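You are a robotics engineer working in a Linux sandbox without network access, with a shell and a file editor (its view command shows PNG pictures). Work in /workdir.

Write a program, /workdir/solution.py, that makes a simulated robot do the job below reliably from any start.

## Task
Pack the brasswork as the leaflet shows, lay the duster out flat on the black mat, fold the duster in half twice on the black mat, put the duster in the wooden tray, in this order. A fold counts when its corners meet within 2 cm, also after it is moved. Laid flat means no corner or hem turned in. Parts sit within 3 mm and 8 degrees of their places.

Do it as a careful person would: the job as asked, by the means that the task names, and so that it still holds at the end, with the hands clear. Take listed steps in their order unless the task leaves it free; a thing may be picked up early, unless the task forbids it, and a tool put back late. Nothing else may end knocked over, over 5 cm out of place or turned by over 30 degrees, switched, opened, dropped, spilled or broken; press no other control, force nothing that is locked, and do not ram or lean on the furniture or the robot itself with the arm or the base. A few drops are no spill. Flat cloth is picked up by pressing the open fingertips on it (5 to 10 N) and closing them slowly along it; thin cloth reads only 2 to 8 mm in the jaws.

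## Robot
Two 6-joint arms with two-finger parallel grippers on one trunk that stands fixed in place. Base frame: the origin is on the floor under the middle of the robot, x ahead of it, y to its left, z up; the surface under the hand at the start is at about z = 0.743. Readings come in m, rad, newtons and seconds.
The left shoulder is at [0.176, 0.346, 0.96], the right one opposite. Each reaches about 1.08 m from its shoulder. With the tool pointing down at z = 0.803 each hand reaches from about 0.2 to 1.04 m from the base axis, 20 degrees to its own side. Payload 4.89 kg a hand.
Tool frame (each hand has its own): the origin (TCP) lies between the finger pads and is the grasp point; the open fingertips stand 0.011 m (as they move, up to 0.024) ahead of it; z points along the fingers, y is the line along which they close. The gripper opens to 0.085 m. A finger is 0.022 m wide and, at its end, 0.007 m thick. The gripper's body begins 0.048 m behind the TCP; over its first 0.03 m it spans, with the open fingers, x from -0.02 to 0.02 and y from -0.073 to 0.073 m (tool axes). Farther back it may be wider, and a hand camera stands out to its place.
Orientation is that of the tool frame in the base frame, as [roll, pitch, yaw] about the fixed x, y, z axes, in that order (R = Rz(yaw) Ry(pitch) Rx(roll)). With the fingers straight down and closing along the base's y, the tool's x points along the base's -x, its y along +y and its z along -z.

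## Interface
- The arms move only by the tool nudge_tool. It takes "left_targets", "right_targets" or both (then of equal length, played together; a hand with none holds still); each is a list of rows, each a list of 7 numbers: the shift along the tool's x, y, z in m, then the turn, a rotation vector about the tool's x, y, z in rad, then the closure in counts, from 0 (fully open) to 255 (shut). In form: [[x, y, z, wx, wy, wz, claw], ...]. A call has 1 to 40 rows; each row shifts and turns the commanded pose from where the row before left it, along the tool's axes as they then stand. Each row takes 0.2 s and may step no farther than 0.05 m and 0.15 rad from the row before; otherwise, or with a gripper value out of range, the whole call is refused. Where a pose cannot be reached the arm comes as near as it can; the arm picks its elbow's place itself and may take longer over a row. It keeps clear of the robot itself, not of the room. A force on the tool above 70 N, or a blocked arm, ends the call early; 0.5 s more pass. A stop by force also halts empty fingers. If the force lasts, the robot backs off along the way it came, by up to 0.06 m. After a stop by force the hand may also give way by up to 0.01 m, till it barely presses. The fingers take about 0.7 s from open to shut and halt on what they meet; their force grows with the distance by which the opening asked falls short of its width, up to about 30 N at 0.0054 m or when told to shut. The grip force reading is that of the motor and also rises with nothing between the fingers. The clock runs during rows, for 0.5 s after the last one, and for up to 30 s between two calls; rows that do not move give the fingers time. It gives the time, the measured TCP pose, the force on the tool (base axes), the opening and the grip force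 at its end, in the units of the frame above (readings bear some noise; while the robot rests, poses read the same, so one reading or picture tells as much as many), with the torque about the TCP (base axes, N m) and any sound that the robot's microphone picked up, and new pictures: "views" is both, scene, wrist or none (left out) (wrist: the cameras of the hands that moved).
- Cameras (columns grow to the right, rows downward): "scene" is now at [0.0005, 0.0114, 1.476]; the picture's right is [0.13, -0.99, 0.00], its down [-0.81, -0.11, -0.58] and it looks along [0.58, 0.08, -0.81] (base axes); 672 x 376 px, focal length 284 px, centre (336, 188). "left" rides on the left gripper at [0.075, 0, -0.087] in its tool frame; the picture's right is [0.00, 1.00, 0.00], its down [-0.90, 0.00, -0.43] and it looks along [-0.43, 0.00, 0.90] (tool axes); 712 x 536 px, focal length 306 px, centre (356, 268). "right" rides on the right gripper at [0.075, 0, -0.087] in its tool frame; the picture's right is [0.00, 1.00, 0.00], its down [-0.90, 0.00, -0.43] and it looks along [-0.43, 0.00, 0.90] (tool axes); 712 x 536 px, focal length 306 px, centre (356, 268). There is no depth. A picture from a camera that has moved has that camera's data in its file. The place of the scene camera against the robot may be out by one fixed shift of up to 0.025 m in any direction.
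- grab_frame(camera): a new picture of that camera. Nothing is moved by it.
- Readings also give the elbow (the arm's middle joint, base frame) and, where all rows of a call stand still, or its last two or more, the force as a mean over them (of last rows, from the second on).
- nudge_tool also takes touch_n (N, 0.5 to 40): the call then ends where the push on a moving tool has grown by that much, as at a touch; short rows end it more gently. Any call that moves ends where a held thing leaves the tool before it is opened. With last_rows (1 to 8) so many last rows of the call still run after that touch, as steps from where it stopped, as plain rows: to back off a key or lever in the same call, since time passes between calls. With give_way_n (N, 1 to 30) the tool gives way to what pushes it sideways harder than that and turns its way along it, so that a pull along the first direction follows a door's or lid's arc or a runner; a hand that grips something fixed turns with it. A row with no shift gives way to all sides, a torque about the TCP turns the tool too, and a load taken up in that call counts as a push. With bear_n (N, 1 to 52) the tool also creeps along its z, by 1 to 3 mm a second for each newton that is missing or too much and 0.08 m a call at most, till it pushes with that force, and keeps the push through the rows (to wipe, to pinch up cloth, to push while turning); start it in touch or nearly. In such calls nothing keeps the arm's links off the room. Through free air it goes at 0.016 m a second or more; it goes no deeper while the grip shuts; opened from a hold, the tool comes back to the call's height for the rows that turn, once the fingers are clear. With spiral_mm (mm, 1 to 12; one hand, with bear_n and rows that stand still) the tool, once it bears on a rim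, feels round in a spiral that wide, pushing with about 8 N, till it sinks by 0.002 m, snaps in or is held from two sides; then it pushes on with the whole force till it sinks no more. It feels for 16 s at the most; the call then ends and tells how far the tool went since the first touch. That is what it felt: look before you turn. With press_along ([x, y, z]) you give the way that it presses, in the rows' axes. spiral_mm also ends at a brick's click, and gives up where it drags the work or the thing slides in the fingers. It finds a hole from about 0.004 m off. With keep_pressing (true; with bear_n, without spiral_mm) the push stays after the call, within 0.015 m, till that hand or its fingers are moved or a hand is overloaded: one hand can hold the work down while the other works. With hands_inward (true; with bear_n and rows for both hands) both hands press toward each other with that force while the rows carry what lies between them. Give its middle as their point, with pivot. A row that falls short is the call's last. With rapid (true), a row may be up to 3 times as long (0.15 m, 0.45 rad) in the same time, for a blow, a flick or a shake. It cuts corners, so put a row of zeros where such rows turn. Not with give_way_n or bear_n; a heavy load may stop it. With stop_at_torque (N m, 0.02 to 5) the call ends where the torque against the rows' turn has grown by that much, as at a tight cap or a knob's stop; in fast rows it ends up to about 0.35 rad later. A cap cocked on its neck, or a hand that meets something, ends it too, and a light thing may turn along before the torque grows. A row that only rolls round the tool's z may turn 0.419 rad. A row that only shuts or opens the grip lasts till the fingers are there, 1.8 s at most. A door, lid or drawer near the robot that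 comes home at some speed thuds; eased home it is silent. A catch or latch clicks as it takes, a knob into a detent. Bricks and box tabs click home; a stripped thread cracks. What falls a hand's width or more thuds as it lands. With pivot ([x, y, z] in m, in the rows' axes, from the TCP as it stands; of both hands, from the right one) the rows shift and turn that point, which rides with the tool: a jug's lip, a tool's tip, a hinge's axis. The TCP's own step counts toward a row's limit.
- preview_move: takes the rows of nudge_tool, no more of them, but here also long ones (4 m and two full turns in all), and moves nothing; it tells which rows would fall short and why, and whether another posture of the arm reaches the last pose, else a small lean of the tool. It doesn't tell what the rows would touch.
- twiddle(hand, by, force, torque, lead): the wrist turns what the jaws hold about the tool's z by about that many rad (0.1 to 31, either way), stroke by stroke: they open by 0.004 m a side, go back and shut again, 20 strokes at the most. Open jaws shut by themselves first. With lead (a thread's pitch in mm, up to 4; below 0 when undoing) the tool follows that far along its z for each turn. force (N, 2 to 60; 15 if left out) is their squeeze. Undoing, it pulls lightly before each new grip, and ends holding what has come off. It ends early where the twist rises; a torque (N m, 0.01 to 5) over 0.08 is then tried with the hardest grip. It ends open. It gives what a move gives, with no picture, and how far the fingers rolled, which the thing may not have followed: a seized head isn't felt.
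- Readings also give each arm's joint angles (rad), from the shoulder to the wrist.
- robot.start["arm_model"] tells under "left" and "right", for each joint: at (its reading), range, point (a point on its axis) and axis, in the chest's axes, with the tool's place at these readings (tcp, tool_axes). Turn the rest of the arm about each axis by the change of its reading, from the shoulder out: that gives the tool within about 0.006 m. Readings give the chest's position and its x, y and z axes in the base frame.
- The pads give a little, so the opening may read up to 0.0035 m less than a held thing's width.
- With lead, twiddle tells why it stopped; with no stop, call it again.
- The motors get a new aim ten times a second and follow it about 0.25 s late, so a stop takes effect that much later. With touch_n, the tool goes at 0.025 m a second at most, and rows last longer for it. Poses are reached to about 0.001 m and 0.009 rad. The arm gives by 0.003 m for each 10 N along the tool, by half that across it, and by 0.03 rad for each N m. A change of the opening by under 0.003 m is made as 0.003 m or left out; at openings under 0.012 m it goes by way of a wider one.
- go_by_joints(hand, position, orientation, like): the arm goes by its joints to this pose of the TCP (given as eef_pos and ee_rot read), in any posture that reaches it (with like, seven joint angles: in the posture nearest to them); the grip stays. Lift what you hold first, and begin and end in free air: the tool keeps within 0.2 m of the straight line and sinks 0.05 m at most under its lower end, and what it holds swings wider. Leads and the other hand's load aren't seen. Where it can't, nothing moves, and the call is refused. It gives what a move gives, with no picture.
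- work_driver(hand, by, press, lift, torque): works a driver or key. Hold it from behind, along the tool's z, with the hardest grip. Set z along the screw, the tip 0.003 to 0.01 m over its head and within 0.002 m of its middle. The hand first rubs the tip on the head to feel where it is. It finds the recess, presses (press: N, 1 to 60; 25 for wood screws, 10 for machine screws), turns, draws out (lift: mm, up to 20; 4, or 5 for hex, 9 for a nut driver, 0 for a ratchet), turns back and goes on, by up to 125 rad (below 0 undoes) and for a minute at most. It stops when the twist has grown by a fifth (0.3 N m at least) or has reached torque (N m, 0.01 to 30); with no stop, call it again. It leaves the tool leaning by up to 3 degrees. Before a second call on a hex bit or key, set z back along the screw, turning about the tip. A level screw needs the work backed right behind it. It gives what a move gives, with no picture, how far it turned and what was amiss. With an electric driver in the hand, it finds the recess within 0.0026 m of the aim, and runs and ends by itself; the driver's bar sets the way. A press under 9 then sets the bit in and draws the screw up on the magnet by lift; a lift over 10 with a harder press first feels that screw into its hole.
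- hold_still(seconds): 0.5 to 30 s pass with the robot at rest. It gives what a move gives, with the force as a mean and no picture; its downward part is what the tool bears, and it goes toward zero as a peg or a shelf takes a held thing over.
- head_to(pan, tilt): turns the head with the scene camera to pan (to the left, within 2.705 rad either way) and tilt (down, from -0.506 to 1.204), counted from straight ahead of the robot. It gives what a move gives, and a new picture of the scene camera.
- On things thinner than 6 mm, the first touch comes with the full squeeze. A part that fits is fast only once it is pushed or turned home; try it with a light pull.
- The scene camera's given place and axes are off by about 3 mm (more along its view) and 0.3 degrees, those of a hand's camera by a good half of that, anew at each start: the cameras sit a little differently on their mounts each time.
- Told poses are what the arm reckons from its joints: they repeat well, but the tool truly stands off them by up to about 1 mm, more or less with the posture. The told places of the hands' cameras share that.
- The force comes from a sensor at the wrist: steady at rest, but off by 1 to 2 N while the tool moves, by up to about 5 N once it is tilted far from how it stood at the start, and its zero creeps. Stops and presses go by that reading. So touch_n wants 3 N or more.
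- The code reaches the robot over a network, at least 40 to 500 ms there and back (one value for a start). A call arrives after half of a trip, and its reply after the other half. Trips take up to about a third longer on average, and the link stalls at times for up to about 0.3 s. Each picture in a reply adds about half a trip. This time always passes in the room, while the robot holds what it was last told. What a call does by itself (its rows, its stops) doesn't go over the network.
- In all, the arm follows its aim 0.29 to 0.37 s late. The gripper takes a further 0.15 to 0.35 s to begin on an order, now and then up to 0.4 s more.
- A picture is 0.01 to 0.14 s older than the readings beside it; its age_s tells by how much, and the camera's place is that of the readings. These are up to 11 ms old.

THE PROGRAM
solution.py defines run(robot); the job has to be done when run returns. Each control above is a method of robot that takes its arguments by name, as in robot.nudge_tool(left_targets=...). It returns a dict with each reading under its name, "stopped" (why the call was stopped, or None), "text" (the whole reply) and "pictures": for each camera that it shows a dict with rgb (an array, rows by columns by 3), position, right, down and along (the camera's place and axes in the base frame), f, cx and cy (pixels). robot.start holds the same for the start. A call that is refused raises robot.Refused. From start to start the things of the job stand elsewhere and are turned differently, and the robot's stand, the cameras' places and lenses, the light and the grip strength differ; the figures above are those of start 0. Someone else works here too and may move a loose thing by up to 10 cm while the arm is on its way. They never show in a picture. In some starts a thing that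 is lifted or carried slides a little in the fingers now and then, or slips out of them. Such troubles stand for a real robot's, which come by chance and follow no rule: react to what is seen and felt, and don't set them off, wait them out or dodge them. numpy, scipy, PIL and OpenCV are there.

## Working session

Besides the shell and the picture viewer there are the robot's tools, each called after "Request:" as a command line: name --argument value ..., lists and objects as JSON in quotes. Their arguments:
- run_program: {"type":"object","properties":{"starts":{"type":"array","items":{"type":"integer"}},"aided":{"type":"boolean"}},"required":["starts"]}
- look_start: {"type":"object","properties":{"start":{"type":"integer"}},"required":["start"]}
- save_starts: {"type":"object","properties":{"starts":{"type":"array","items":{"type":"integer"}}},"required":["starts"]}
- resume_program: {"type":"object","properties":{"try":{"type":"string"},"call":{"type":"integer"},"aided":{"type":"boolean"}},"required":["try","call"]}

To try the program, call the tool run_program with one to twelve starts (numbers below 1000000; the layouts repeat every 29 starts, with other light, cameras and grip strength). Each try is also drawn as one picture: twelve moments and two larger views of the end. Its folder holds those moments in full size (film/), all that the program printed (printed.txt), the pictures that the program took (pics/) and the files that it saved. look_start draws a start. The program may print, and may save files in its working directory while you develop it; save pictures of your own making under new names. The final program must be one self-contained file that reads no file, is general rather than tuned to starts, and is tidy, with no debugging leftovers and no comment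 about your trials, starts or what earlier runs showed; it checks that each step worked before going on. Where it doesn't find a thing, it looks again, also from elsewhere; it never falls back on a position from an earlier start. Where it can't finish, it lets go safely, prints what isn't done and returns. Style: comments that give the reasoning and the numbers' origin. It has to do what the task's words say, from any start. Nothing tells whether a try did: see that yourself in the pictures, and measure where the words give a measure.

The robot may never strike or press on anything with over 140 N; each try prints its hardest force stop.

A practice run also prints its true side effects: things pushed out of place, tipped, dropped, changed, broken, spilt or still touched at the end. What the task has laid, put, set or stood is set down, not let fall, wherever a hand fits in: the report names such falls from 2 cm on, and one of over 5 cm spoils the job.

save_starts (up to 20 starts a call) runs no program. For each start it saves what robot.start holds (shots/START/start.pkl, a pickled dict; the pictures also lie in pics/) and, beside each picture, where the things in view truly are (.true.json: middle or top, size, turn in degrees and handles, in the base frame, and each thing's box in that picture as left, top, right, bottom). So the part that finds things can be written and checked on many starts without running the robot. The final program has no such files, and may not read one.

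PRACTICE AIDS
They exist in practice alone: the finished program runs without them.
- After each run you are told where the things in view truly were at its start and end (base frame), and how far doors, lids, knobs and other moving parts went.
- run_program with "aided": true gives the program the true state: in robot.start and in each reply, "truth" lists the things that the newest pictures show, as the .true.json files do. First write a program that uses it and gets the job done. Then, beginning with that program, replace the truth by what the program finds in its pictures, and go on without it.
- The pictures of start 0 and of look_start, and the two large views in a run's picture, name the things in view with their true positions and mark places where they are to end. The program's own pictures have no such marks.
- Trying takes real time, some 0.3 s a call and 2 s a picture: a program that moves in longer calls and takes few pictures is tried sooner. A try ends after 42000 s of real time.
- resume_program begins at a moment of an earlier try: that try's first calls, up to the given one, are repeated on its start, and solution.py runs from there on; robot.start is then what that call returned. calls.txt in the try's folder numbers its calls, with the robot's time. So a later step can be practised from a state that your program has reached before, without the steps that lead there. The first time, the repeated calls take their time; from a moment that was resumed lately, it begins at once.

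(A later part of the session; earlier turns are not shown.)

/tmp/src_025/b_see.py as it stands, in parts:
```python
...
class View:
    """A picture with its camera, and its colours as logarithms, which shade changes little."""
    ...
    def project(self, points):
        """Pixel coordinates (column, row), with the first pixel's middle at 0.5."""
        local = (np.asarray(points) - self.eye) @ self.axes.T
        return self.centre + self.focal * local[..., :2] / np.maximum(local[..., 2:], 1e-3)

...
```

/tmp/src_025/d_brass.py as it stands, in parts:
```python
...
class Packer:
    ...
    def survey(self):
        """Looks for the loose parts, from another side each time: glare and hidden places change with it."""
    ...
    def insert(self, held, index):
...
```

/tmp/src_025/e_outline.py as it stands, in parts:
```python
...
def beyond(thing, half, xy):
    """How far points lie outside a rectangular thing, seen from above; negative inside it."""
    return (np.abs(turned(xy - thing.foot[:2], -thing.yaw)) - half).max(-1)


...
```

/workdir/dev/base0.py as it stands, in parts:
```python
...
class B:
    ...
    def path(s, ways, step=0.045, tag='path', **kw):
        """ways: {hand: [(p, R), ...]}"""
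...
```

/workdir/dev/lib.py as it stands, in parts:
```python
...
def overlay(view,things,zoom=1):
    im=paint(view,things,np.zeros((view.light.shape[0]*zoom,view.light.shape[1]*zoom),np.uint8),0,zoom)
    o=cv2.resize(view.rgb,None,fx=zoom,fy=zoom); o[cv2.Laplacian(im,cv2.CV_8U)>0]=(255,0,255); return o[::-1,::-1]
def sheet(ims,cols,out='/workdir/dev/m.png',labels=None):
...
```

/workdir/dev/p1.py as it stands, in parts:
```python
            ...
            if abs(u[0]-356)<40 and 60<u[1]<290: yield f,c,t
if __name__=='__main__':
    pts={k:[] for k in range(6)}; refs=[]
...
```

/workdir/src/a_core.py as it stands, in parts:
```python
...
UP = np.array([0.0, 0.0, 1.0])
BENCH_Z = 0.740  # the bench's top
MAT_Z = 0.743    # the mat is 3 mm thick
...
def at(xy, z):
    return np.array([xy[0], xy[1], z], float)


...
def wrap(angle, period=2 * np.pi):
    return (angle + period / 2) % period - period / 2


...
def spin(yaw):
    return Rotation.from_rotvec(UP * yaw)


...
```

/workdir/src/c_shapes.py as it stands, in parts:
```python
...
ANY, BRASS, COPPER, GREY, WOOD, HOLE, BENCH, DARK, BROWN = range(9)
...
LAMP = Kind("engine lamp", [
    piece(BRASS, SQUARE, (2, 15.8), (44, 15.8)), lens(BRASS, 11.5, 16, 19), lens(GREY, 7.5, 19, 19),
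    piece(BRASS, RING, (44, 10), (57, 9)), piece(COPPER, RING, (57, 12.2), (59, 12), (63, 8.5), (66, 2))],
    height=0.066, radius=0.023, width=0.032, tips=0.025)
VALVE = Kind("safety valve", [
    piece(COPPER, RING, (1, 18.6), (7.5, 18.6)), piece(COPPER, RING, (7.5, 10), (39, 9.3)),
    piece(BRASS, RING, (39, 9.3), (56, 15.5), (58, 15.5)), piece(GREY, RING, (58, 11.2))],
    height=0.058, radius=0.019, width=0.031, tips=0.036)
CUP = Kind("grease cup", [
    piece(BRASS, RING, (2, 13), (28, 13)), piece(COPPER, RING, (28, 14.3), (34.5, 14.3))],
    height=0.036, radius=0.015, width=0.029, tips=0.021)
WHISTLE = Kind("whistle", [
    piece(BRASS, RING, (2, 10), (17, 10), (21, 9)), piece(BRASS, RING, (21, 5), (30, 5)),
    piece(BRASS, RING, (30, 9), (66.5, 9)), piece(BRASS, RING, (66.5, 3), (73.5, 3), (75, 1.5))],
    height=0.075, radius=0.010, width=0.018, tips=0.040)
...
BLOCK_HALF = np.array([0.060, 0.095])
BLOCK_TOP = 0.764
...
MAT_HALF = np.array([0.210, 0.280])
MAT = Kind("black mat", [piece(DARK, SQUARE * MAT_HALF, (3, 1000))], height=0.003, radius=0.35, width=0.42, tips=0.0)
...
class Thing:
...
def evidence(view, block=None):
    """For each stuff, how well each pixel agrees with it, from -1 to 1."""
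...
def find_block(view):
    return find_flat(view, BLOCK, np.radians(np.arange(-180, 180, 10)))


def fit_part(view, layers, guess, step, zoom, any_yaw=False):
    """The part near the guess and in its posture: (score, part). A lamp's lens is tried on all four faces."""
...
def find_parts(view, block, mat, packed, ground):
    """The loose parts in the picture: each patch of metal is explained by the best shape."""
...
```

```bash
cd /workdir; sed -n 250,460p src/f_duster.py
```

```text
            self.slide({LEFT if index in (NEAR_LEFT, FAR_LEFT) else RIGHT: track}, step=0.01)

    def lay_flat(self, xy):
        # To the right of the mat's middle, the duster and the hands keep away from the leaflet.
        goal = self.mat.foot[:2] + [-0.006, -0.04]
        repairs = 0
        for _ in range(12):
            outline = self.see(xy, 0.25)
            xy = outline.centre
            # Beyond the far edge a finger has to find room on the mat.
            room = -beyond(self.mat, MAT_HALF, outline.corners[[FAR_LEFT, FAR_RIGHT]]).max()
            if beyond(self.mat, MAT_HALF, outline.points).max() > 0.003 or abs(goal - xy)[1] > 0.03 or room < 0.011:
                xy = self.tow(outline, *self.next_leg(outline, goal))
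            elif self.flat(outline):
                return outline
            else:
                self.smooth(outline, inward=repairs == 1)
                repairs += 1
        raise Trouble("the duster would not lie flat on the mat")

    # Taking it by an edge

    def load_share(self, hold):
        """Where the hand bears on the cloth: -1 on its outer finger alone, 1 on its inner one."""
        force, torque = (np.array(self.arms.state[hold.hand + name]) for name in ("_contact_force", "_wrist_torque"))
        inward, gap = at(hold.inward, 0), self.arms.gap(hold.hand)
        return -(torque @ np.cross(UP, inward) + tip_length(gap) * force @ inward) / max(force[2], 3) / (gap / 2 + 0.003)

    def take(self, hold, layers, tab):
        """Gathers the edge into the jaws; returns whether they have cloth."""
        arms, hand = self.arms, hold.hand
        # The outer finger starts beyond the cloth, but on the mat: it would jam against the mat's edge.
        span = tab + np.clip(-beyond(self.mat, MAT_HALF, hold.pin - tab * hold.inward) - 0.004, 0.003, 0.009)

        def pose(gap, drop):  # the outer finger stands lower by the cloth's thickness, to catch every layer
            return hold.pose(at(hold.pin, MAT_Z + drop), gap, -min(drop / (gap + 0.007), P['cap'] if layers == 4 else 0.25))

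        def bear(gaps, drop):
            steps = [(arms.position(hand), arms.rotation(hand))] + [pose(gap, drop) for gap in gaps]
            rows = [[*r0.inv().apply((p1 - p0) * [1, 1, 0]), *(r0.inv() * r1).as_rotvec().clip(-0.08, 0.08), closure(gap)]
                    for (p0, r0), (p1, r1), gap in zip(steps, steps[1:], gaps)]
            arms.claw[hand] = closure(gaps[-1])
            stopped = arms.send({hand: rows}, bear_n=P['force'], press_along=arms.downward(hand))
            self.note(hold, 'bear %.0f' % (1000 * gaps[-1]))
            return "force" not in (stopped or "") and arms.gap(hand) < gaps[-1] + 0.008  # else a finger has jammed
        drop = layers * LAYER
        position, rotation = pose(span, drop)
        arms.claw[hand] = closure(span)
        if arms.move({hand: [(at(position, OVER_Z), rotation), (position + 0.02 * UP, None), (position + 0.002 * UP, None)]}):
            return False
        if not bear([span] * 7, drop):
            return False
        for change in (0.001, 0.001, 0.0007, 0.0005):
            share = self.load_share(hold)
            print('SHARE %.2f drop %.4f' % (share, drop))
            if abs(share) < 0.4:
                break
            drop += change * np.sign(share)
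            bear([span] * 3, drop)
        # In short calls: the tips swing forward as they shut, and the push is set anew with each call.
        eased = P['eased'][layers]
        gaps = np.linspace(span, eased, int(np.ceil((span - eased) / 0.0045)) + 1)[1:]
        if not all(bear(part, drop) for part in np.array_split(gaps, int(np.ceil(len(gaps) / 6)))):
            return False
        # The push is eased for the last stretch, where the pads would otherwise jam the cloth on the mat.
        arms.shift({hand: (0.0002 * P['force'] + P['extra'][layers]) * UP})
        if layers == 4 or not P['endrows']:
            return "force" not in (arms.grip([hand], 0.0) or "") and self.holding([hold])
        back = arms.rotation(hand).inv()
        rows = [[*back.apply(at(hold.inward, 0) * (eased - 0.006) / 2 / P['endrows'] + 0.0004 / P['endrows'] * UP), 0, 0, 0, closure(gap)] for gap in np.linspace(eased, 0.0, P['endrows'] + 1)[1:]]
        arms.claw[hand] = closure(0.0)
        return "force" not in (arms.send({hand: rows + [STILL + [255]] * 2}) or "") and self.holding([hold])

    def holding(self, holds):
        return all(0.0008 < self.arms.gap(hold.hand) < 0.015 for hold in holds)

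    def let_go(self, holds):
        hands = [hold.hand for hold in holds]
        self.arms.grip(hands, 0.035, rows=2)
        self.arms.move({hand: [(at(self.arms.position(hand), OVER_Z), None)] for hand in hands}, step=0.03)

    def release(self, holds, tips, tab, level):
        """Opens away from the outer finger, which then unrolls the gathered edge and presses it flat."""
        arms = self.arms
        gap = P['release']
        arms.claw.update({hold.hand: closure(gap) for hold in holds})
        arms.move({hold.hand: [hold.pose(tip, gap, 0.0, OUTER)] for hold, tip in zip(holds, tips)}, step=0.006, rest=2)
        self.note(holds[0], 'opened')
        arms.move({hold.hand: [hold.pose(at(tip[:2] + way * hold.inward, level + 0.003), gap, -0.1, OUTER) for way in (0, tab + 0.002)]
                   for hold, tip in zip(holds, tips)}, step=0.008)
        self.note(holds[0], 'unrolled')
        arms.send({hold.hand: [STILL + [closure(gap)]] * 7 for hold in holds}, bear_n=P['iron'])
        self.note(holds[0], 'ironed')
        arms.shift({hold.hand: 0.06 * UP for hold in holds}, step=0.03)

    def put_back(self, holds, level=MAT_Z + 0.009):
        """Lays a held edge down at its pin; it springs nearly flat as the outer finger opens."""
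        arms = self.arms
        arms.move({hold.hand: [hold.pose(at(hold.pin, level), min(arms.gap(hold.hand), 0.04), 0.0)] for hold in holds}, step=0.015)
        self.note(holds[0], 'down')
        arms.claw.update({hold.hand: closure(0.045) for hold in holds})
        arms.move({hold.hand: [hold.pose(at(hold.pin, level), 0.045, 0.0)] for hold in holds}, step=0.006, rest=2)
        self.note(holds[0], 'opened')
        arms.move({hold.hand: [(at(arms.position(hold.hand), OVER_Z), None)] for hold in holds}, step=0.03)

    def left_behind(self, hold, corner, along):
        """Whether cloth still lies within 45 mm of where this corner's edge was: a layer was missed."""
        view = self.arms.look(hold.hand)
        deep, aside = np.meshgrid(np.arange(0, 0.045, 0.002), np.arange(0, 0.12, 0.002))
        points = corner + deep[..., None] * hold.inward + aside[..., None] * along
        return view.sample(view.yellow, np.dstack([points, np.full(deep.shape, CLOTH_Z)])).sum() > 20

    def peek(self, holds, tag):
        pass

    def note(self, hold, tag):
        pass

    def fold(self, outline, pairs, layers):
        """Carries two corners over to two others: {hand: (from, to)}."""
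        arms = self.arms
        holds, ends = [], []
        tab = P['tab'][layers - 1]
        (a, a2), (b, b2) = (outline.corners[list(pair)] for pair in pairs.values())
        inward = unit(a2 + b2 - a - b)
        close = layers == 2
        for hand, corner, other, target, other_target in zip(pairs, (a, b), (b, a), (a2, b2), (b2, a2)):
            along = P['along'][layers - 1] if hand == RIGHT or not close else 0.025
            pin = outline.edge(corner + along * unit(other - corner), -inward) + tab * inward
            holds.append(Hold(hand, pin, inward, {RIGHT: 0.32, LEFT: -0.26}[hand] if close and not P['twist'] else 0.0))
            ends.append(target + along * unit(other_target - target) - inward * ((pin - corner) @ inward + P['short'][layers - 1]))
        for count, hold in enumerate(holds):
            if close and count == 0:
                arms.withdraw({LEFT: self.parked(LEFT)}, CLEAR_Z)
            if not self.take(hold, layers, tab):
                self.put_back(holds[:count + 1])
                return False
            self.note(hold, 'shut')
            if close and count == 0 and P['twist']:
                hold.pitch = 0.52
                arms.move({hold.hand: [hold.pose(at(hold.pin, MAT_Z + 0.008), 0.0, -0.25)]}, step=0.01)
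                self.note(hold, 'pitched')
        self.peek(holds, 'taken')
        level = MAT_Z + 0.004 * layers
        low = level + P['high']
        if close:
            holds[0].pitch, holds[1].pitch = 0.32, -0.26
            ends[1] += P['stretch'] * unit(ends[1] - ends[0])

        def route(hold, end):
            return [hold.pose(at(hold.pin + share * (end - hold.pin), MAT_Z + share * (low - MAT_Z) + 0.005 * (share < 1) + P['arc2' if close else 'arc'] * np.sin(np.pi * share)), 0.0,
                              -0.25 * (1 - share)) for share in np.linspace(0, 1, 9)[1:]]
        routes = {hold.hand: route(hold, end) for hold, end in zip(holds, ends)}
        arms.move({hand: own[:2] for hand, own in routes.items()}, step=0.018)
        self.note(holds[0], 'lifted')
        if not self.holding(holds) or (close and self.left_behind(holds[0], a, unit(b - a))):
            arms.move({hand: own[:1] for hand, own in routes.items()}, step=0.018)
            self.put_back(holds)
            return False
        arms.move({hand: own[2:5] for hand, own in routes.items()}, step=0.018)
        self.note(holds[0], 'over')
        arms.move({hand: own[5:] for hand, own in routes.items()}, step=0.018)
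        self.peek(holds, 'carried')
        self.release(holds, [at(end, low) for end in ends], tab, level)
        return True

    def drag(self, corner, outward, way, layers):
        """Draws the top layer's corner this way with a light touch; the layers under it stay."""
        spot = corner - 1.41 * P['inset'] * outward
        hands = (LEFT, RIGHT) if corner[1] > self.mat.foot[1] else (RIGHT, LEFT)
        return any(self.slide({hand: [spot, spot + way]}, layers, force=P['drag'], step=0.005) for hand in hands)

    def stow(self, outline):
        """Lifts the folded duster by its thick edge, lets it hang straight and lays it in the tray."""
        arms = self.arms
        tab = P['tab'][2]
        inward = toward(outline.yaw + np.pi / 2)
        hold = Hold(RIGHT, outline.edge(outline.centre, -inward) + tab * inward, inward, 0.0)
        arms.withdraw({LEFT: self.parked(LEFT)}, CLEAR_Z)
        if not self.take(hold, 4, tab):
            self.put_back([hold])
            return False
        self.note(hold, 'shut')
        back = toward(np.pi / 2 + wrap(self.tray.yaw, np.pi / 2))
        there = Hold(RIGHT, self.tray.foot[:2] - back * (SIDE / 4 - tab + P['right']), back, 0.0)

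        def pose(hold, forward, height):
            return hold.pose(at(hold.pin + forward * hold.inward, CLOTH_Z + 0.012 + height), 0.0, 0.0)
        arms.move({RIGHT: [pose(hold, 0.08, 0.11), pose(hold, 0.1, 0.19)]}, step=0.018, rest=2)
        self.note(hold, 'hang')
        arms.move({RIGHT: [pose(hold, 0.06, 0.15), pose(hold, -0.1, 0.0)]}, step=0.015)
        self.note(hold, 'mat')
        arms.move({RIGHT: [pose(hold, -0.12, 0.11), pose(hold, -0.15, 0.11), pose(hold, -0.19, 0.0)]}, step=0.018)
        self.note(hold, 'dragged')
        arms.move({RIGHT: [pose(hold, -0.11, 0.11), pose(hold, -0.09, 0.19), pose(there, 0.21, 0.19)]}, step=0.018, rest=2)
        self.note(hold, 'hang')
        arms.move({RIGHT: [pose(there, 0, 0)]}, step=0.015)
        self.note(hold, 'tray')
        held = self.holding([hold])
        self.let_go([there])
        return held
```

```bash
cd /workdir; cat dev/build.sh dev/harness.py dev/cl.py dev/e2.py dev/e5.py dev/mock.py dev/lib.py; ls runs runs/010_start30 runs/010_start30/pics | head -120
```

```text
#!/bin/bash
# build.sh [experiment file]
cd /workdir
if [ -z "$1" ]; then cat src/*.py > solution.py; else cat src/*.py dev/harness.py "$@" > solution.py; fi
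python -c "import ast;ast.parse(open('solution.py').read())" && python -c "import solution" && date

# ---- development harness (not part of the final program)
import sys, traceback, pickle, functools
np.set_printoptions(suppress=True, precision=4, linewidth=220)
TRUTH = {'now': None}
class Spy:
    def __init__(s, robot):
        s._r = robot; s.start = robot.start; s.Refused = robot.Refused; s.n = 0; TRUTH['now'] = robot.start.get('truth')
    def __getattr__(s, name):
        f = getattr(s._r, name)
        def call(**kw):
            r = f(**kw); s.n += 1
            if r.get('truth') is not None: TRUTH['now'] = r['truth']
            o = {k: v for k, v in kw.items() if not k.endswith('_targets')}
            line = '  #%d %s %s' % (s.n, name, o or '')
            for h in ('left', 'right'):
                if h + '_targets' in kw and h + '_eef_pos' in r:
                    line += ' %s[%d] %s F%s gap %.4f' % (h[0].upper(), len(kw[h + '_targets']), np.array(r[h + '_eef_pos']), r[h + '_contact_force'], r[h + '_finger_gap'])
            if 'time' in r: line += ' t=%.1f' % r['time']
            if r.get('stopped'): line += ' STOP: ' + r['stopped'][:110]
            tx = r.get('text', '')
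            if name == 'preview_move': line += ' PREVIEW ' + repr({k: v for k, v in r.items() if k not in ('truth',)})[:0] + r['text'][:150]; tx = ''
            for key in ('short', 'sound', 'heard', 'spiral', 'felt', 'thud'):
                for ln in tx.split('\n'):
                    if key in ln and 'STOP' not in line: line += ' NOTE: ' + ln[:200]; break
            print(line)
            return r
        return call
def true(name): return [t for t in (TRUTH['now'] or []) if t['name'] == name]
def fmt(v):
    if isinstance(v, Thing):
        s = '%s %s yaw %.3f m %.2f' % (v.kind.name, v.foot, v.yaw, v.match)
        up = v.rotation.apply(UP)
        if abs(up[2]) < 0.9999: s += ' up %s' % up
        T = [dict(t, centre=t.get('centre', t.get('top'))) for t in true(v.kind.name)]
        if T and v.foot[2] > 0.5:
            t = min(T, key=lambda t: np.linalg.norm(np.array(t['centre']) - v.middle))
            s += ' (err mm %s tilt %s yaw %s)' % (np.round((v.middle + (v.rotation.apply([0.0015, 0, 0]) if v.kind is LAMP else 0) - t['centre']) * 1000, 1), t.get('tilt'), t.get('yaw'))
        return s
    if isinstance(v, (list, tuple)): return '[' + '; '.join(fmt(x) for x in v) + ']'
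    if isinstance(v, np.ndarray) and v.size > 30: return '<%s>' % (v.shape,)
    if isinstance(v, float): return '%.4f' % v
    return repr(v)[:300] if not isinstance(v, np.ndarray) else str(v).replace('\n', '')
def watch(owner, *names, after=None):
    for name in names:
        f = getattr(owner, name) if owner is not None else globals()[name]
        def wrapper(*a, _f=f, _n=name, **k):
            r = _f(*a, **k); print(_n.upper(), fmt(r), after(*a) if after else ''); return r
        if owner is None: globals()[name] = wrapper
        else: setattr(owner, name, wrapper)
def logged(main):
    def run(robot):
        old = sys.stdout; sys.stdout = open('log.txt', 'w', buffering=1)
        try: main(Spy(robot))
        except Exception: traceback.print_exc(file=sys.stdout); print('CRASH', sys.exc_info()[1], file=old)
        finally:
            if robot.start.get('truth') is not None: robot.head_to(pan=2.6, tilt=-0.4)  # shortens the report
            sys.stdout.close(); sys.stdout = old
    return run
watch(None, 'find_block', 'find_parts')
watch(Packer, 'refit_block', 'close_look', 'held_look', 'pick', 'carry_height')
watch(Packer, 'calibrate', after=lambda s: (s.arms.camera_error[LEFT], fmt(s.block)))
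watch(Packer, 'inspect', after=lambda s: s.filled)
watch(Packer, 'insert', after=lambda s, h, i: [(t['centre'], t['yaw'], t['tilt']) for t in true(h.kind.name)])
LAYOUTS = np.array([[0.629, -0.112, 0.891, -0.583], [0.682, -0.125, 1.02, -0.545], [0.67, -0.223, 0.964, -0.677], [0.705, -0.227, 1.088, -0.612], [0.533, -0.141, 0.921, -0.507], [0.63, -0.171, 1.027, -0.516], [0.542, -0.159, 0.946, -0.509], [0.678, -0.157, 1.016, -0.578], [0.607, -0.258, 1.045, -0.565], [0.501, -0.133, 0.878, -0.511], [0.63, -0.224, 1.047, -0.571], [0.739, -0.169, 0.979, -0.643], [0.609, -0.121, 0.961, -0.526], [0.689, -0.176, 1.036, -0.591], [0.556, -0.121, 0.971, -0.464], [0.579, -0.204, 1.041, -0.461], [0.702, -0.192, 0.934, -0.681], [0.598, -0.153, 1.027, -0.467], [0.634, -0.157, 0.967, -0.575], [0.676, -0.209, 1.114, -0.53], [0.643, -0.254, 1.057, -0.587], [0.565, -0.169, 0.906, -0.585], [0.652, -0.131, 1.044, -0.505], [0.718, -0.172, 1.054, -0.584], [0.725, -0.16, 1.064, -0.581], [0.596, -0.236, 1.001, -0.585], [0.481, -0.262, 0.965, -0.47], [0.637, -0.159, 1.074, -0.469], [0.708, -0.167, 0.923, -0.641]])

def layout():
    C = np.array(true('duster')[0]['own_corners'])
    return int(np.linalg.norm(LAYOUTS - np.r_[C[0, :2], C[2, :2]], axis=1).argmin())
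def corners(tag=''):
    d = true('duster')
    if d:
        C = np.array(d[0]['own_corners']); D = np.linalg.norm(C[:, None] - C[None], axis=2) * 1000
        s = ' '.join(str(np.round(c * 1000).astype(int).tolist()) for c in C) + ' top %s open %s' % (d[0]['top_z'], d[0]['lies_open'])
        if d[0]['lies_open'] < 0.7: s += ' MISS 03:%.0f 12:%.0f' % (D[0, 3], D[1, 2])
        if d[0]['lies_open'] < 0.4: s += ' 01:%.0f 23:%.0f max %.0f' % (D[0, 1], D[2, 3], D.max())
        print('DUSTER', tag, s.replace(', ', ',')); return C
SHOT = [0]
_look = Arms.look
def look(self, hand):
    v = _look(self, hand)
    if SHOT[0] >= 0 and getattr(self, 'save', False):
        SHOT[0] += 1; pickle.dump(dict(pic=dict(rgb=v.rgb, position=v.eye, right=v.axes[0], down=v.axes[1], along=v.axes[2], f=v.focal, cx=v.centre[0], cy=v.centre[1]), truth=TRUTH['now']), open('v%02d.pkl' % SHOT[0], 'wb'))
    return v
Arms.look = look
_see = Duster.see
def see(self, *a, **k):
    o = _see(self, *a, **k)
    print('SEE v%02d' % SHOT[0], ' '.join(str(np.round(c * 1000).astype(int).tolist()) for c in o.corners).replace(', ', ','), 'area %.3f yaw %.2f' % (o.area / SIDE ** 2, o.yaw)); corners(); return o
Duster.see = see
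_slide = Duster.slide
def slide(self, tracks, *a, **k):
    print('SLIDE', {h[0]: (np.round(t[0], 3).tolist(), np.round(t[-1], 3).tolist()) for h, t in tracks.items()}, a, k)
    r = _slide(self, tracks, *a, **k); print('SLID', r, {h[0]: np.round(self.arms.rotation(h).apply([0, 0, -1]), 2).tolist() for h in tracks}); return r
Duster.slide = slide
_send = Arms.send
def send(self, rows, **o):
    r = _send(self, rows, **o)
    return r
Arms.send = send
watch(Duster, 'locate', 'take', 'fold', 'stow')
def peek(self, holds, tag):
    for h in holds: self.arms.look(h.hand)
    corners(tag + ' v%02d' % SHOT[0])
Duster.peek = peek

def note(self, hold, tag):
    if getattr(self, 'notes', False):
        self.arms.look(hold.hand); corners('note %s %s v%02d' % (hold.hand[0], tag.replace(' ', ''), SHOT[0]))
Duster.note = note
@logged
def run(robot):
    Packer(Arms(robot)).pack()
    print('DONE')

@logged
def run(robot):
    n = layout()
    V, S = {0:(0,0),1:(1,0),2:(2,0),4:(0,1),5:(1,1),8:(2,1),10:(0,2),11:(1,2),12:(2,2),13:(0,3),14:(1,3),21:(2,3)}.get(n,(0,0))
    P.update([dict(endrows=0), dict(), dict(twist=True, endrows=0)][V])
    P.update([dict(), dict(cap=0.5), dict(tab=(0.035, 0.043, 0.04)), dict(cap=0.08)][S])
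    print('layout', n, 'V', V, 'S', S)
    arms = Arms(robot)
    arms.go(RIGHT, [0.55, -0.35, 1.0], down())
    p = Packer(arms); p.locate_block(); p.calibrate()
    arms.save = True
    d = Duster(arms)
    d.mat = d.locate(LEFT, MAT, MAT_HALF, [p.block.foot[:2] - [0.035, 0.395]])
    d.tray = d.locate(RIGHT, TRAY, TRAY_HALF, [d.mat.foot[:2] + [-0.05, -0.42]])
    o = d.lay_flat(d.mat.foot[:2] + [0.22, -0.4])
    print('FLAT')
    if not any(d.fold(o, {RIGHT: (FAR_RIGHT, NEAR_RIGHT), LEFT: (FAR_LEFT, NEAR_LEFT)}, 1) for _ in range(3)): return
    o = d.see(o.centre - [0.095, 0], 0.17)
    print('FOLD1')
    d.notes = True
    if not any(d.fold(o, {RIGHT: (NEAR_RIGHT, NEAR_LEFT), LEFT: (FAR_RIGHT, FAR_LEFT)}, 2) for _ in range(3)): return
    d.look_close(o.corners[0], unit([-1, 1])); corners('close mat v%02d' % SHOT[0])
    o = d.see(o.centre + [0, 0.095], 0.14)
    print('FOLD2')
    if not any(d.stow(o) for _ in range(3)): return
    o = d.see(d.tray.foot[:2], 0.14)
    d.look_close(o.corners[0], unit([-1, 1])); corners('close tray v%02d' % SHOT[0])
    print('DONE', d.tray.foot)
"""Kinematic stand-in with flat-shaded pictures: catches plain errors before a real try."""
import sys,os,pickle,json,glob,numpy as np,cv2
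sys.path.insert(0,'/workdir'); os.makedirs('/tmp/mock',exist_ok=True); os.chdir('/tmp/mock')
import solution as S
from scipy.spatial.transform import Rotation as R
n=int(sys.argv[1]); st=pickle.load(open(f'/workdir/shots/{n}/start.pkl','rb')); T={}
for f in sorted(glob.glob(f'/workdir/shots/{n}/pics/*.true.json')):
    d=json.load(open(f)); d=d if isinstance(d,list) else d.get('things',d)
    for t in d: T[t['name']]=t
m=np.array(T['black mat']['top']); tr=np.array((T.get('wooden tray') or {'centre':T['brass tray']['top']})['centre'])
class Robot:
    class Refused(Exception): pass
    def __init__(s):
        s.start=dict(st,truth=list(T.values())); s.s={k:v for k,v in s.start.items() if k!='pictures'}; s.cloth=np.array(T['duster']['own_corners'])[:,:2]; s.stage=0; s.s['text']=''
    def nudge_tool(s,**k):
        for h in('left','right'):
            rows=k.get(h+'_targets')
            if rows is None: continue
            assert 1<=len(rows)<=40
            p=np.array(s.s[h+'_eef_pos']); r=R.from_euler('xyz',s.s[h+'_ee_rot'])
            for w in rows:
                assert np.linalg.norm(w[:3])<=0.05 and np.linalg.norm(w[3:6])<=0.15 and 0<=w[6]<=255,w
                p=p+r.apply(w[:3]); r=r*R.from_rotvec(w[3:6])
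                if S.spare_reach(h,p,r)<0: print('REACH',h,p)
            s.s.update({h+'_eef_pos':p.tolist(),h+'_ee_rot':r.as_euler('xyz').tolist(),h+'_finger_gap':max(0.085*(1-w[6]/255),0.003),h+'_mean force':[0,0,0]})
        s.s['time']+=0.2*len(rows or k.get('left_targets'))+0.8; s.s['stopped']=None
        return dict(s.s,pictures={})
    def preview_move(s,**k): return dict(text='ok')
    def head_to(s,**k): return {}
    def grab_frame(s,camera):
        p=np.array(s.s[camera+'_eef_pos']); r=R.from_euler('xyz',s.s[camera+'_ee_rot'])
        pic=dict(position=p+r.apply([.075,0,-.087]),right=r.apply([0,1,0]),down=r.apply([-.903,0,-.43]),along=r.apply([-.43,0,.903]),f=306.,cx=356,cy=268,rgb=np.full((536,712,3),(82,115,92),np.uint8))
        v=S.View(pic); im=pic['rgb']
        def poly(xy,z,c): cv2.fillConvexPoly(im,np.round(v.project(np.c_[xy,np.full(len(xy),z)])*16-8).astype(np.int32),c,cv2.LINE_AA,4)
        poly(m[:2]+S.SQUARE*S.MAT_HALF,.743,(88,88,92)); poly(tr[:2]+S.SQUARE*.125,.755,(120,85,75))
        b=S.Thing(S.BLOCK,np.r_[m[:2]+[.035,.395],.74],S.spin(0)); l=S.paint(v,[b],np.zeros((536,712),np.uint8)); im[l==S.WOOD]=(130,95,85); im[l==S.HOLE]=(20,30,70)
        poly(s.cloth,.745,(230,190,40)); return dict(pictures={camera:pic},truth=list(dict(T,duster=dict(T['duster'],own_corners=np.c_[s.cloth,np.full(4,.744)].tolist())).values()))
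rb=Robot(); c=m[:2]+[0,-.045]
def after(name,f):
    g=getattr(S.Duster,name)
    def w(*a,**k): r=g(*a,**k); f(); return r
    setattr(S.Duster,name,w)
def setc(x): rb.cloth=x
def tow(self,o,*g,_t=S.Duster.tow):
    r=_t(self,o,*g); setc(r+S.DIAGONALS*.19); return r
S.Duster.tow=tow
def fo(): rb.stage+=1; setc(c+[-.095,0]+S.DIAGONALS*[.09,.19] if rb.stage==1 else c+[-.095,.095]+S.DIAGONALS*.09)
_lb=S.Duster.left_behind; S.Duster.left_behind=lambda *a: _lb(*a) and False
after('fold',fo); after('stow',lambda:setc(tr[:2]+S.DIAGONALS*.09))
S.run(rb); os.system("grep -E 'REACH|Error|Trouble|line|DONE' log.txt | tail -8 | cut -c1-200; grep -o 't=[0-9.]*' log.txt | tail -1")
import sys,pickle,glob,json,time,os
for _f in sorted(glob.glob('/workdir/src/[a-y]_*.py')): exec(compile(open(_f).read(),_f,'exec'))
from PIL import Image, ImageDraw
np.set_printoptions(suppress=True,precision=3,linewidth=200)
def loadview(path):
    d=json.load(open(path.replace('.png','.json'))); d['rgb']=np.array(Image.open(path).convert('RGB')); return View(d)
def overlay(view,things,zoom=1):
    im=paint(view,things,np.zeros((view.light.shape[0]*zoom,view.light.shape[1]*zoom),np.uint8),0,zoom)
    o=cv2.resize(view.rgb,None,fx=zoom,fy=zoom); o[cv2.Laplacian(im,cv2.CV_8U)>0]=(255,0,255); return o[::-1,::-1]
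def sheet(ims,cols,out='/workdir/dev/m.png',labels=None):
    h=max(i.shape[0] for i in ims); w=max(i.shape[1] for i in ims)
    M=Image.new('RGB',(w*cols,h*((len(ims)+cols-1)//cols)))
    for k,i in enumerate(ims):
        i=Image.fromarray(np.ascontiguousarray(i))
        if labels: ImageDraw.Draw(i).text((3,3),str(labels[k]),fill=(255,0,255))
        M.paste(i,(w*(k%cols),h*(k//cols)))
    M.save(out)
runs:
002_start1
004_start0
005_start22
006_start22
007_start4
007_start9
008_start0
008_start11
008_start19
008_start20
008_start22
008_start26
008_start28
008_start3
009_start0
010_start30
010_start31
010_start32
010_start33
010_start34
010_start35
010_start36
010_start37
010_start38
010_start39
010_start40
010_start41
011_start30
011_start31
011_start38
012_start31
012_start38
012_start40
012_start52
013_start0
014_start0
014_start11
014_start15
014_start19
014_start20
014_start22
014_start23
014_start26
014_start28
014_start3
014_start5
014_start9
015_start0
016_start0
016_start11
016_start15
016_start19
016_start20
016_start22
016_start23
016_start26
016_start28
016_start3
016_start5
016_start9
017_start0
017_start11
017_start15
017_start19
017_start20
017_start22
017_start23
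017_start26
017_start28
017_start3
017_start5
017_start9
018_start0
018_start11
018_start15
018_start19
018_start20
018_start22
018_start23
018_start26
018_start28
018_start3
018_start5
018_start8
019_start0
019_start11
019_start15
019_start18
019_start19
019_start20
019_start22
019_start23
019_start26
019_start3
019_start5
019_start9
020_start1
020_start10
020_start15
020_start16
020_start2
020_start20
020_start23
020_start24
020_start26
020_start4
020_start6
020_start7
021_start58
021_start59
021_start60
021_start61
021_start62
021_start63
021_start64
021_start65
021_start66
021_start67
021_start68
```

```bash
cd /workdir; ls runs/010_start30 | head -30; ls runs/010_start30/pics | head -20; cat dev/t5.py dev/t6.py dev/t7.py; python - <<'E'
import pickle
d=pickle.load(open('runs/010_start30/survey.pkl','rb'))
print(d.keys(), d['pic'].keys())
for t in d['truth']: print(t)
E
```

```text
block0.pkl
block1.pkl
block2.pkl
calls.txt
film
film.png
leaflet.pkl
log.txt
part0.pkl
part1.pkl
part2.pkl
part3.pkl
part4.pkl
part5.pkl
pics
printed.txt
side0.pkl
side1.pkl
side3.pkl
side4.pkl
solution.py
survey.pkl
survey2.pkl
000_left.json
000_left.png
000_right.json
000_right.png
000_scene.json
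000_scene.png
002_left.json
002_left.png
004_left.json
004_left.png
007_left.json
007_left.png
009_left.json
009_left.png
012_left.json
012_left.png
015_left.json
015_left.png
017_left.json
017_left.png
import sys,re,pickle,numpy as np,cv2
sys.path.insert(0,'/workdir')
import solution as S
for D in sys.argv[1:]:
    L=[l for l in open(D+'/log.txt').read().split('\n') if l.startswith(('SEE','DUSTER lifted'))]
    out=[]
    for k,l in enumerate(L):
        if l.startswith('DUSTER'):
            C=np.array([eval(x) for x in re.findall(r'\[[-\d,]+\]',L[k-1])])/1000
            n=int(re.search(r'v(\d+)',l).group(1)); T=np.array([eval(x) for x in re.findall(r'\[[-\d,]+\]',l)])
            first=np.linalg.norm(C[1]-C[2])>0.3
            single = (not first) and D.endswith(('020_start20','020_start4','020_start10'))
            for j,(m,c,t,o2) in enumerate(((n-1+single,*((2,1,3) if first else (1,0,2))),(n,*((3,0,2) if first else (2,3,1))))[:2-single]):
                v=S.View(pickle.load(open(f'{D}/v{m:02d}.pkl','rb'))['pic'])
                o=C[c]; a,b=S.unit(C[t]-o),S.unit(C[o2]-o)
                g=np.arange(0,0.12,0.002); h=np.arange(-0.01,0.12,0.002); pts=o+g[:,None,None]*a+h[None,:,None]*b
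                y=v.sample(v.yellow,np.dstack([pts,np.full(pts.shape[:2],0.745)])).sum(1)>3
                out.append(int(g[np.argmax(y)]*1000) if y.any() else 120)
            out.append((T[2:] if first else T[1:3])[:,2].tolist())
    print(D[5:],out)
import sys,re,numpy as np
g=lambda l:np.array([eval(x) for x in re.findall(r'\[[-\d,]+\]',l)])
f=lambda A:' '.join('(%d,%d)'%tuple(v[:2]) for v in A)
fs=[]
for D in sys.argv[1:]:
    L=open(D+'/log.txt').read().split('\n'); see=tr=None; T0=None
    for l in L:
        if l.startswith('SEE'): see=g(l); v=l.split()[1]
        if l.startswith('DUSTER'): tr=g(l)
        if l.startswith('FLAT'): T0=tr; print(D[9:],'err',f(see-tr[:,:2]),'| shape',f(tr[:,:2]-tr[:,:2].mean(0)-190*np.array([[-1,1],[-1,-1],[1,-1],[1,1]])),end=''); fs.append(f'{D}/{v}.pkl')
        if l.startswith('FOLD1'): print(' | moved',f(tr[:2]-T0[:2]),'| F1',f([tr[3]-tr[0],tr[2]-tr[1]])); fs.append(f'{D}/{v}.pkl')
open('/tmp/fs','w').write(' '.join(fs))
import sys,re,numpy as np
g=lambda l:np.array([eval(x) for x in re.findall(r'\[[-\d,]+\]',l)])
f=lambda A:' '.join('(%d,%d)'%tuple(v[:2]) for v in A)
for D in sys.argv[1:]:
    L=open(D+'/log.txt').read().split('\n'); T0=None; out=[]
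    for l in L:
        if l.startswith('DUSTER'):
            tr=g(l)
            if T0 is not None:
                out.append(l.split()[1][:5]+' '+(f(tr-T0) if 'taken' in l else f((tr-tr[0]-T0+T0[0])[1:])))
        if l.startswith('FOLD2'): T0=tr
    print(D[9:],' | '.join(out))
dict_keys(['pic', 'truth', 'tcp', 'rot', 'gap', 'q']) dict_keys(['position', 'right', 'down', 'along', 'f', 'cx', 'cy', 'age_s', 'rgb'])
{'name': 'engine lamp', 'centre': [0.48, 0.574, 0.773], 'size': [0.032, 0.035, 0.066], 'yaw': -112.0, 'tilt': 0, 'foot_top_z': [0.74, 0.806]}
{'name': 'safety valve', 'centre': [0.472, 0.479, 0.769], 'size': [0.038, 0.038, 0.058], 'yaw': -158.0, 'tilt': 0, 'foot_top_z': [0.74, 0.798]}
{'name': 'engine lamp', 'centre': [0.632, 0.635, 0.773], 'size': [0.032, 0.035, 0.066], 'yaw': 27.0, 'tilt': 0, 'foot_top_z': [0.74, 0.806]}
{'name': 'grease cup', 'centre': [0.566, 0.459, 0.758], 'size': [0.029, 0.029, 0.036], 'yaw': 110.0, 'tilt': 0, 'foot_top_z': [0.74, 0.776]}
{'name': 'whistle', 'centre': [0.549, 0.4, 0.777], 'size': [0.02, 0.02, 0.075], 'yaw': 80.0, 'tilt': 0, 'foot_top_z': [0.74, 0.815]}
{'name': 'grease cup', 'centre': [0.529, 0.702, 0.758], 'size': [0.029, 0.029, 0.036], 'yaw': -57.0, 'tilt': 0, 'foot_top_z': [0.74, 0.776]}
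{'name': 'duster', 'centre': [0.857, -0.337, 0.744], 'corners': [[0.653, -0.486, 0.746], [1.02, -0.545, 0.741], [1.059, -0.165, 0.741], [0.682, -0.125, 0.745]], 'top_z': 0.776, 'own_corners': [[0.682, -0.125, 0.745], [0.653, -0.486, 0.746], [1.02, -0.545, 0.741], [1.059, -0.165, 0.741]], 'lies_open': 1.0}
{'name': 'black mat', 'top': [0.635, 0.1, 0.743], 'size': [0.56, 0.42], 'yaw': 90.0}
{'name': 'brass tray', 'top': [0.57, -0.339, 0.745], 'size': [0.24, 0.24], 'yaw': -90.0}
{'name': 'carrying block', 'centre': [0.67, 0.495, 0.752], 'size': [0.19, 0.12, 0.024], 'yaw': -90.0, 'tilt': 0, 'foot_top_z': [0.74, 0.764]}
{'name': 'wooden tray', 'centre': [0.57, -0.339, 0.754], 'size': [0.25, 0.25, 0.028], 'yaw': -90.0, 'tilt': 0, 'foot_top_z': [0.74, 0.768]}
```

```bash
cd /workdir; cat > dev/p3.py <<'E'
import sys; sys.path.insert(0,'/workdir/dev')
from lib import *
def mk_ground(block,mat):
    def ground(xy):
        if beyond(block,BLOCK_HALF,np.asarray(xy))<0: return BLOCK_TOP
        return MAT_Z if beyond(mat,MAT_HALF,np.asarray(xy))<0 else BENCH_Z
    return ground
def report(parts,truth):
    names=[k.name for k in (LAMP,VALVE,CUP,WHISTLE)]
    T=[t for t in truth if t['name'] in names]; out=[]
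    for p in parts:
        c=[t for t in T if t['name']==p.kind.name]
        t=min(c,key=lambda t:np.linalg.norm(np.array(t['centre'])-p.middle)) if c else None
        e=np.linalg.norm((np.array(t['centre'])-p.middle)[:2])*1000 if t else 999
        s='%s%s %.0f m%.2f'%(p.kind.name.split()[-1][0],{1:'',0:'-LY',-1:'-UP'}[p.posture],e,p.match)
        if p.kind is LAMP and t and p.posture==1: s+=' y%.0f'%np.degrees(wrap(p.yaw-np.radians(t['yaw']-90)))
        if e>8: s='!!'+s+str(p.middle)
        out.append(s)
    return '%d/%d '%(len(parts),len(T))+' | '.join(out)
if __name__=='__main__':
  for n in map(int,sys.argv[2:]):
    for name in sys.argv[1].split(','):
        d=pickle.load(open(f'/workdir/runs/010_start{n}/{name}.pkl','rb')); v=View(d['pic'])
        tm=[t for t in pickle.load(open(f'/workdir/runs/010_start{n}/survey.pkl','rb'))['truth'] if t['name']=='black mat'][0]
        mat=Thing(MAT,at(tm['top'],BENCH_Z),spin(0))
        t0=time.time(); block=find_block(v)
        if block is None: print(n,name,'no block'); continue
        parts=find_parts(v,block,mat,[],mk_ground(block,mat))
        print(n,name,'%.1fs'%(time.time()-t0),report(parts,d['truth']),flush=True)
E
(python dev/p3.py survey,survey2 30 31 32 33 34 35 > /tmp/o1 2>&1 &  python dev/p3.py survey,survey2 36 37 38 39 40 41 > /tmp/o2 2>&1; wait); cat /tmp/o1 /tmp/o2
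```

```text
30 survey 4.9s 6/6 l 2 m0.82 y-1 | c 2 m0.83 | c 1 m0.87 | l 2 m0.87 y87 | w 1 m0.86 | v 1 m0.64
30 survey2 5.1s 6/6 l 1 m0.85 y1 | l 2 m0.77 y-0 | v 1 m0.77 | c 0 m0.86 | c 1 m0.65 | w 1 m0.84
31 survey 6.0s 6/6 l 2 m0.85 y2 | l 3 m0.78 y-2 | c 2 m0.87 | c 3 m0.92 | v 2 m0.68 | w 1 m0.90
31 survey2 7.1s 6/6 l 1 m0.84 y2 | l 1 m0.80 y-2 | c 0 m0.87 | c 1 m0.91 | v 0 m0.69 | w 0 m0.89
32 survey 5.8s 5/6 l 1 m0.86 y179 | l 2 m0.83 y1 | v 1 m0.74 | c 0 m0.86 | c 0 m0.90
32 survey2 5.9s 6/6 l 1 m0.83 y-2 | l 2 m0.77 y0 | v 0 m0.76 | c 1 m0.86 | c 0 m0.89 | w 1 m0.90
33 survey 6.4s 6/6 l 2 m0.85 y-1 | l 5 m0.85 y1 | c 3 m0.80 | c 4 m0.95 | v 3 m0.73 | w 3 m0.87
33 survey2 6.2s 6/6 l 5 m0.79 y1 | l 2 m0.77 y-1 | v 4 m0.78 | c 4 m0.75 | c 3 m0.86 | w 4 m0.79
34 survey 7.3s 6/6 l 1 m0.79 y-1 | l 3 m0.79 y-179 | v 2 m0.79 | c 1 m0.91 | c 1 m0.93 | w 2 m0.85
34 survey2 8.8s 6/6 l 2 m0.84 y-0 | l 1 m0.89 y-1 | v 1 m0.73 | c 1 m0.85 | c 0 m0.80 | w 1 m0.93
35 survey 6.7s 6/6 l 2 m0.85 y0 | l 4 m0.89 y1 | v 3 m0.75 | c 3 m0.66 | c 3 m0.82 | w 4 m0.78
35 survey2 8.2s 6/6 l 4 m0.87 y0 | l 3 m0.85 y-0 | c 3 m0.69 | c 4 m0.82 | v 3 m0.77 | w 5 m0.88
36 survey 6.3s 5/6 l 3 m0.80 y-1 | v 3 m0.75 | c 3 m0.89 | c 3 m0.90 | w 3 m0.87
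36 survey2 7.1s 6/6 l 2 m0.87 y0 | l 4 m0.83 y1 | c 4 m0.73 | v 3 m0.77 | c 3 m0.67 | w 3 m0.87
37 survey 5.8s 6/6 l 2 m0.86 y0 | l 1 m0.84 y-0 | v 1 m0.77 | c 1 m0.91 | c 1 m0.94 | w 2 m0.92
37 survey2 6.4s 6/6 l 2 m0.90 y0 | l 1 m0.88 y2 | c 2 m0.70 | v 2 m0.80 | c 2 m0.92 | w 3 m0.91
38 survey 4.7s 6/6 l 3 m0.82 y0 | l 2 m0.79 y178 | c 1 m0.89 | c 2 m0.64 | w 3 m0.91 | v 2 m0.71
38 survey2 7.7s 6/6 l 3 m0.82 y-87 | l 2 m0.80 y-0 | c 2 m0.70 | c 2 m0.85 | w 3 m0.88 | v 2 m0.77
39 survey 5.1s 6/6 l 3 m0.81 y1 | l 2 m0.78 y0 | c 3 m0.82 | v 3 m0.76 | c 3 m0.88 | w 2 m0.91
39 survey2 7.4s 6/6 l 2 m0.87 y1 | l 2 m0.84 y2 | c 2 m0.82 | c 2 m0.71 | v 3 m0.78 | w 2 m0.92
40 survey 6.4s 6/6 l 1 m0.80 y179 | l 1 m0.75 y-178 | c 1 m0.96 | v 1 m0.71 | c 1 m0.91 | w 2 m0.84
40 survey2 7.0s 6/6 v 2 m0.79 | l 1 m0.73 y-179 | l 1 m0.82 y1 | c 2 m0.88 | c 2 m0.73 | w 2 m0.84
41 survey 5.2s 5/6 l 2 m0.85 y-3 | c 1 m0.85 | c 1 m0.95 | w 1 m0.86 | v 2 m0.67
41 survey2 7.8s 6/6 l 3 m0.83 y0 | l 1 m0.79 y-2 | v 2 m0.76 | c 2 m0.84 | !!w 86 m0.75[0.443 0.562 0.777] | w 1 m0.92
```

```bash
cd /workdir; cat > /tmp/v.py <<'E'
import sys; sys.path.insert(0,'/workdir/dev')
from p3 import *
ims=[]
for n,name in ((32,'survey'),(36,'survey'),(41,'survey'),(41,'survey2')):
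    d=pickle.load(open(f'/workdir/runs/010_start{n}/{name}.pkl','rb')); v=View(d['pic'])
    tm=[t for t in d['truth'] if t['name']=='black mat'][0]
    mat=Thing(MAT,at(tm['top'],BENCH_Z),spin(0)); block=find_block(v)
    parts=find_parts(v,block,mat,[],mk_ground(block,mat))
    ims.append(overlay(v,parts)[180:])
sheet(ims,2)
E
python /tmp/v.py
```

```text
(no output)
```

View /workdir/dev/m.png

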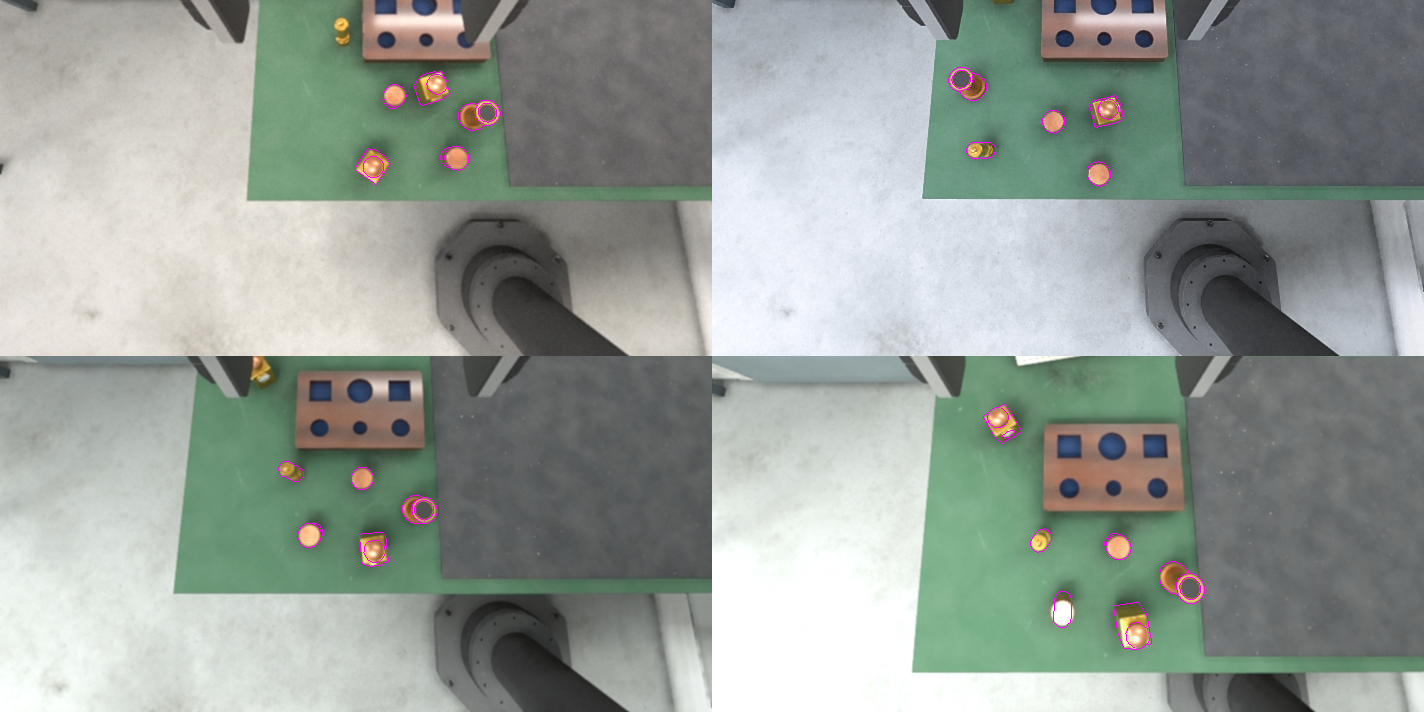

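```bash
cd /workdir; cat > /tmp/v.py <<'E'
import sys; sys.path.insert(0,'/workdir/dev')
from p3 import *
import lib
d=pickle.load(open(f'/workdir/runs/010_start41/survey2.pkl','rb')); v=View(d['pic'])
tm=[t for t in d['truth'] if t['name']=='black mat'][0]
mat=Thing(MAT,at(tm['top'],BENCH_Z),spin(0)); block=find_block(v)
L=evidence(v,block)
for t in d['truth']:
    if t['name']=='grease cup':
        g=Thing(CUP,at(t['centre'],BENCH_Z),spin(0)); s,p=fit_part(v,L,g,0.003,2); print(t['centre'],s,p.foot,p.match, v.project(p.middle))
        s,p=fit_part(v,L,Thing(WHISTLE,at([0.443,0.562],BENCH_Z),spin(0)),0.003,2); print(s,p.match)
c=v.project([0.443,0.562,0.776]).astype(int); print(c)
w=np.s_[c[1]-40:c[1]+40,c[0]-40:c[0]+40]
ims=[cv2.resize(x,None,fx=5,fy=5,interpolation=0) for x in [v.rgb[w]]+[np.repeat(((L[k][w]+1)*127).astype(np.uint8)[...,None],3,2) for k in (BRASS,COPPER)]]
sheet(ims,3)
E
python /tmp/v.py
```

```text
[0.514, 0.492, 0.758] 392.24347 [0.515 0.49  0.74 ] 0.8197356 [306.995 166.318]
364.60602 0.741823
[0.438, 0.564, 0.758] 362.43936 [0.438 0.562 0.74 ] 0.60837495 [361.081 103.626]
364.60602 0.741823
[361 103]
```

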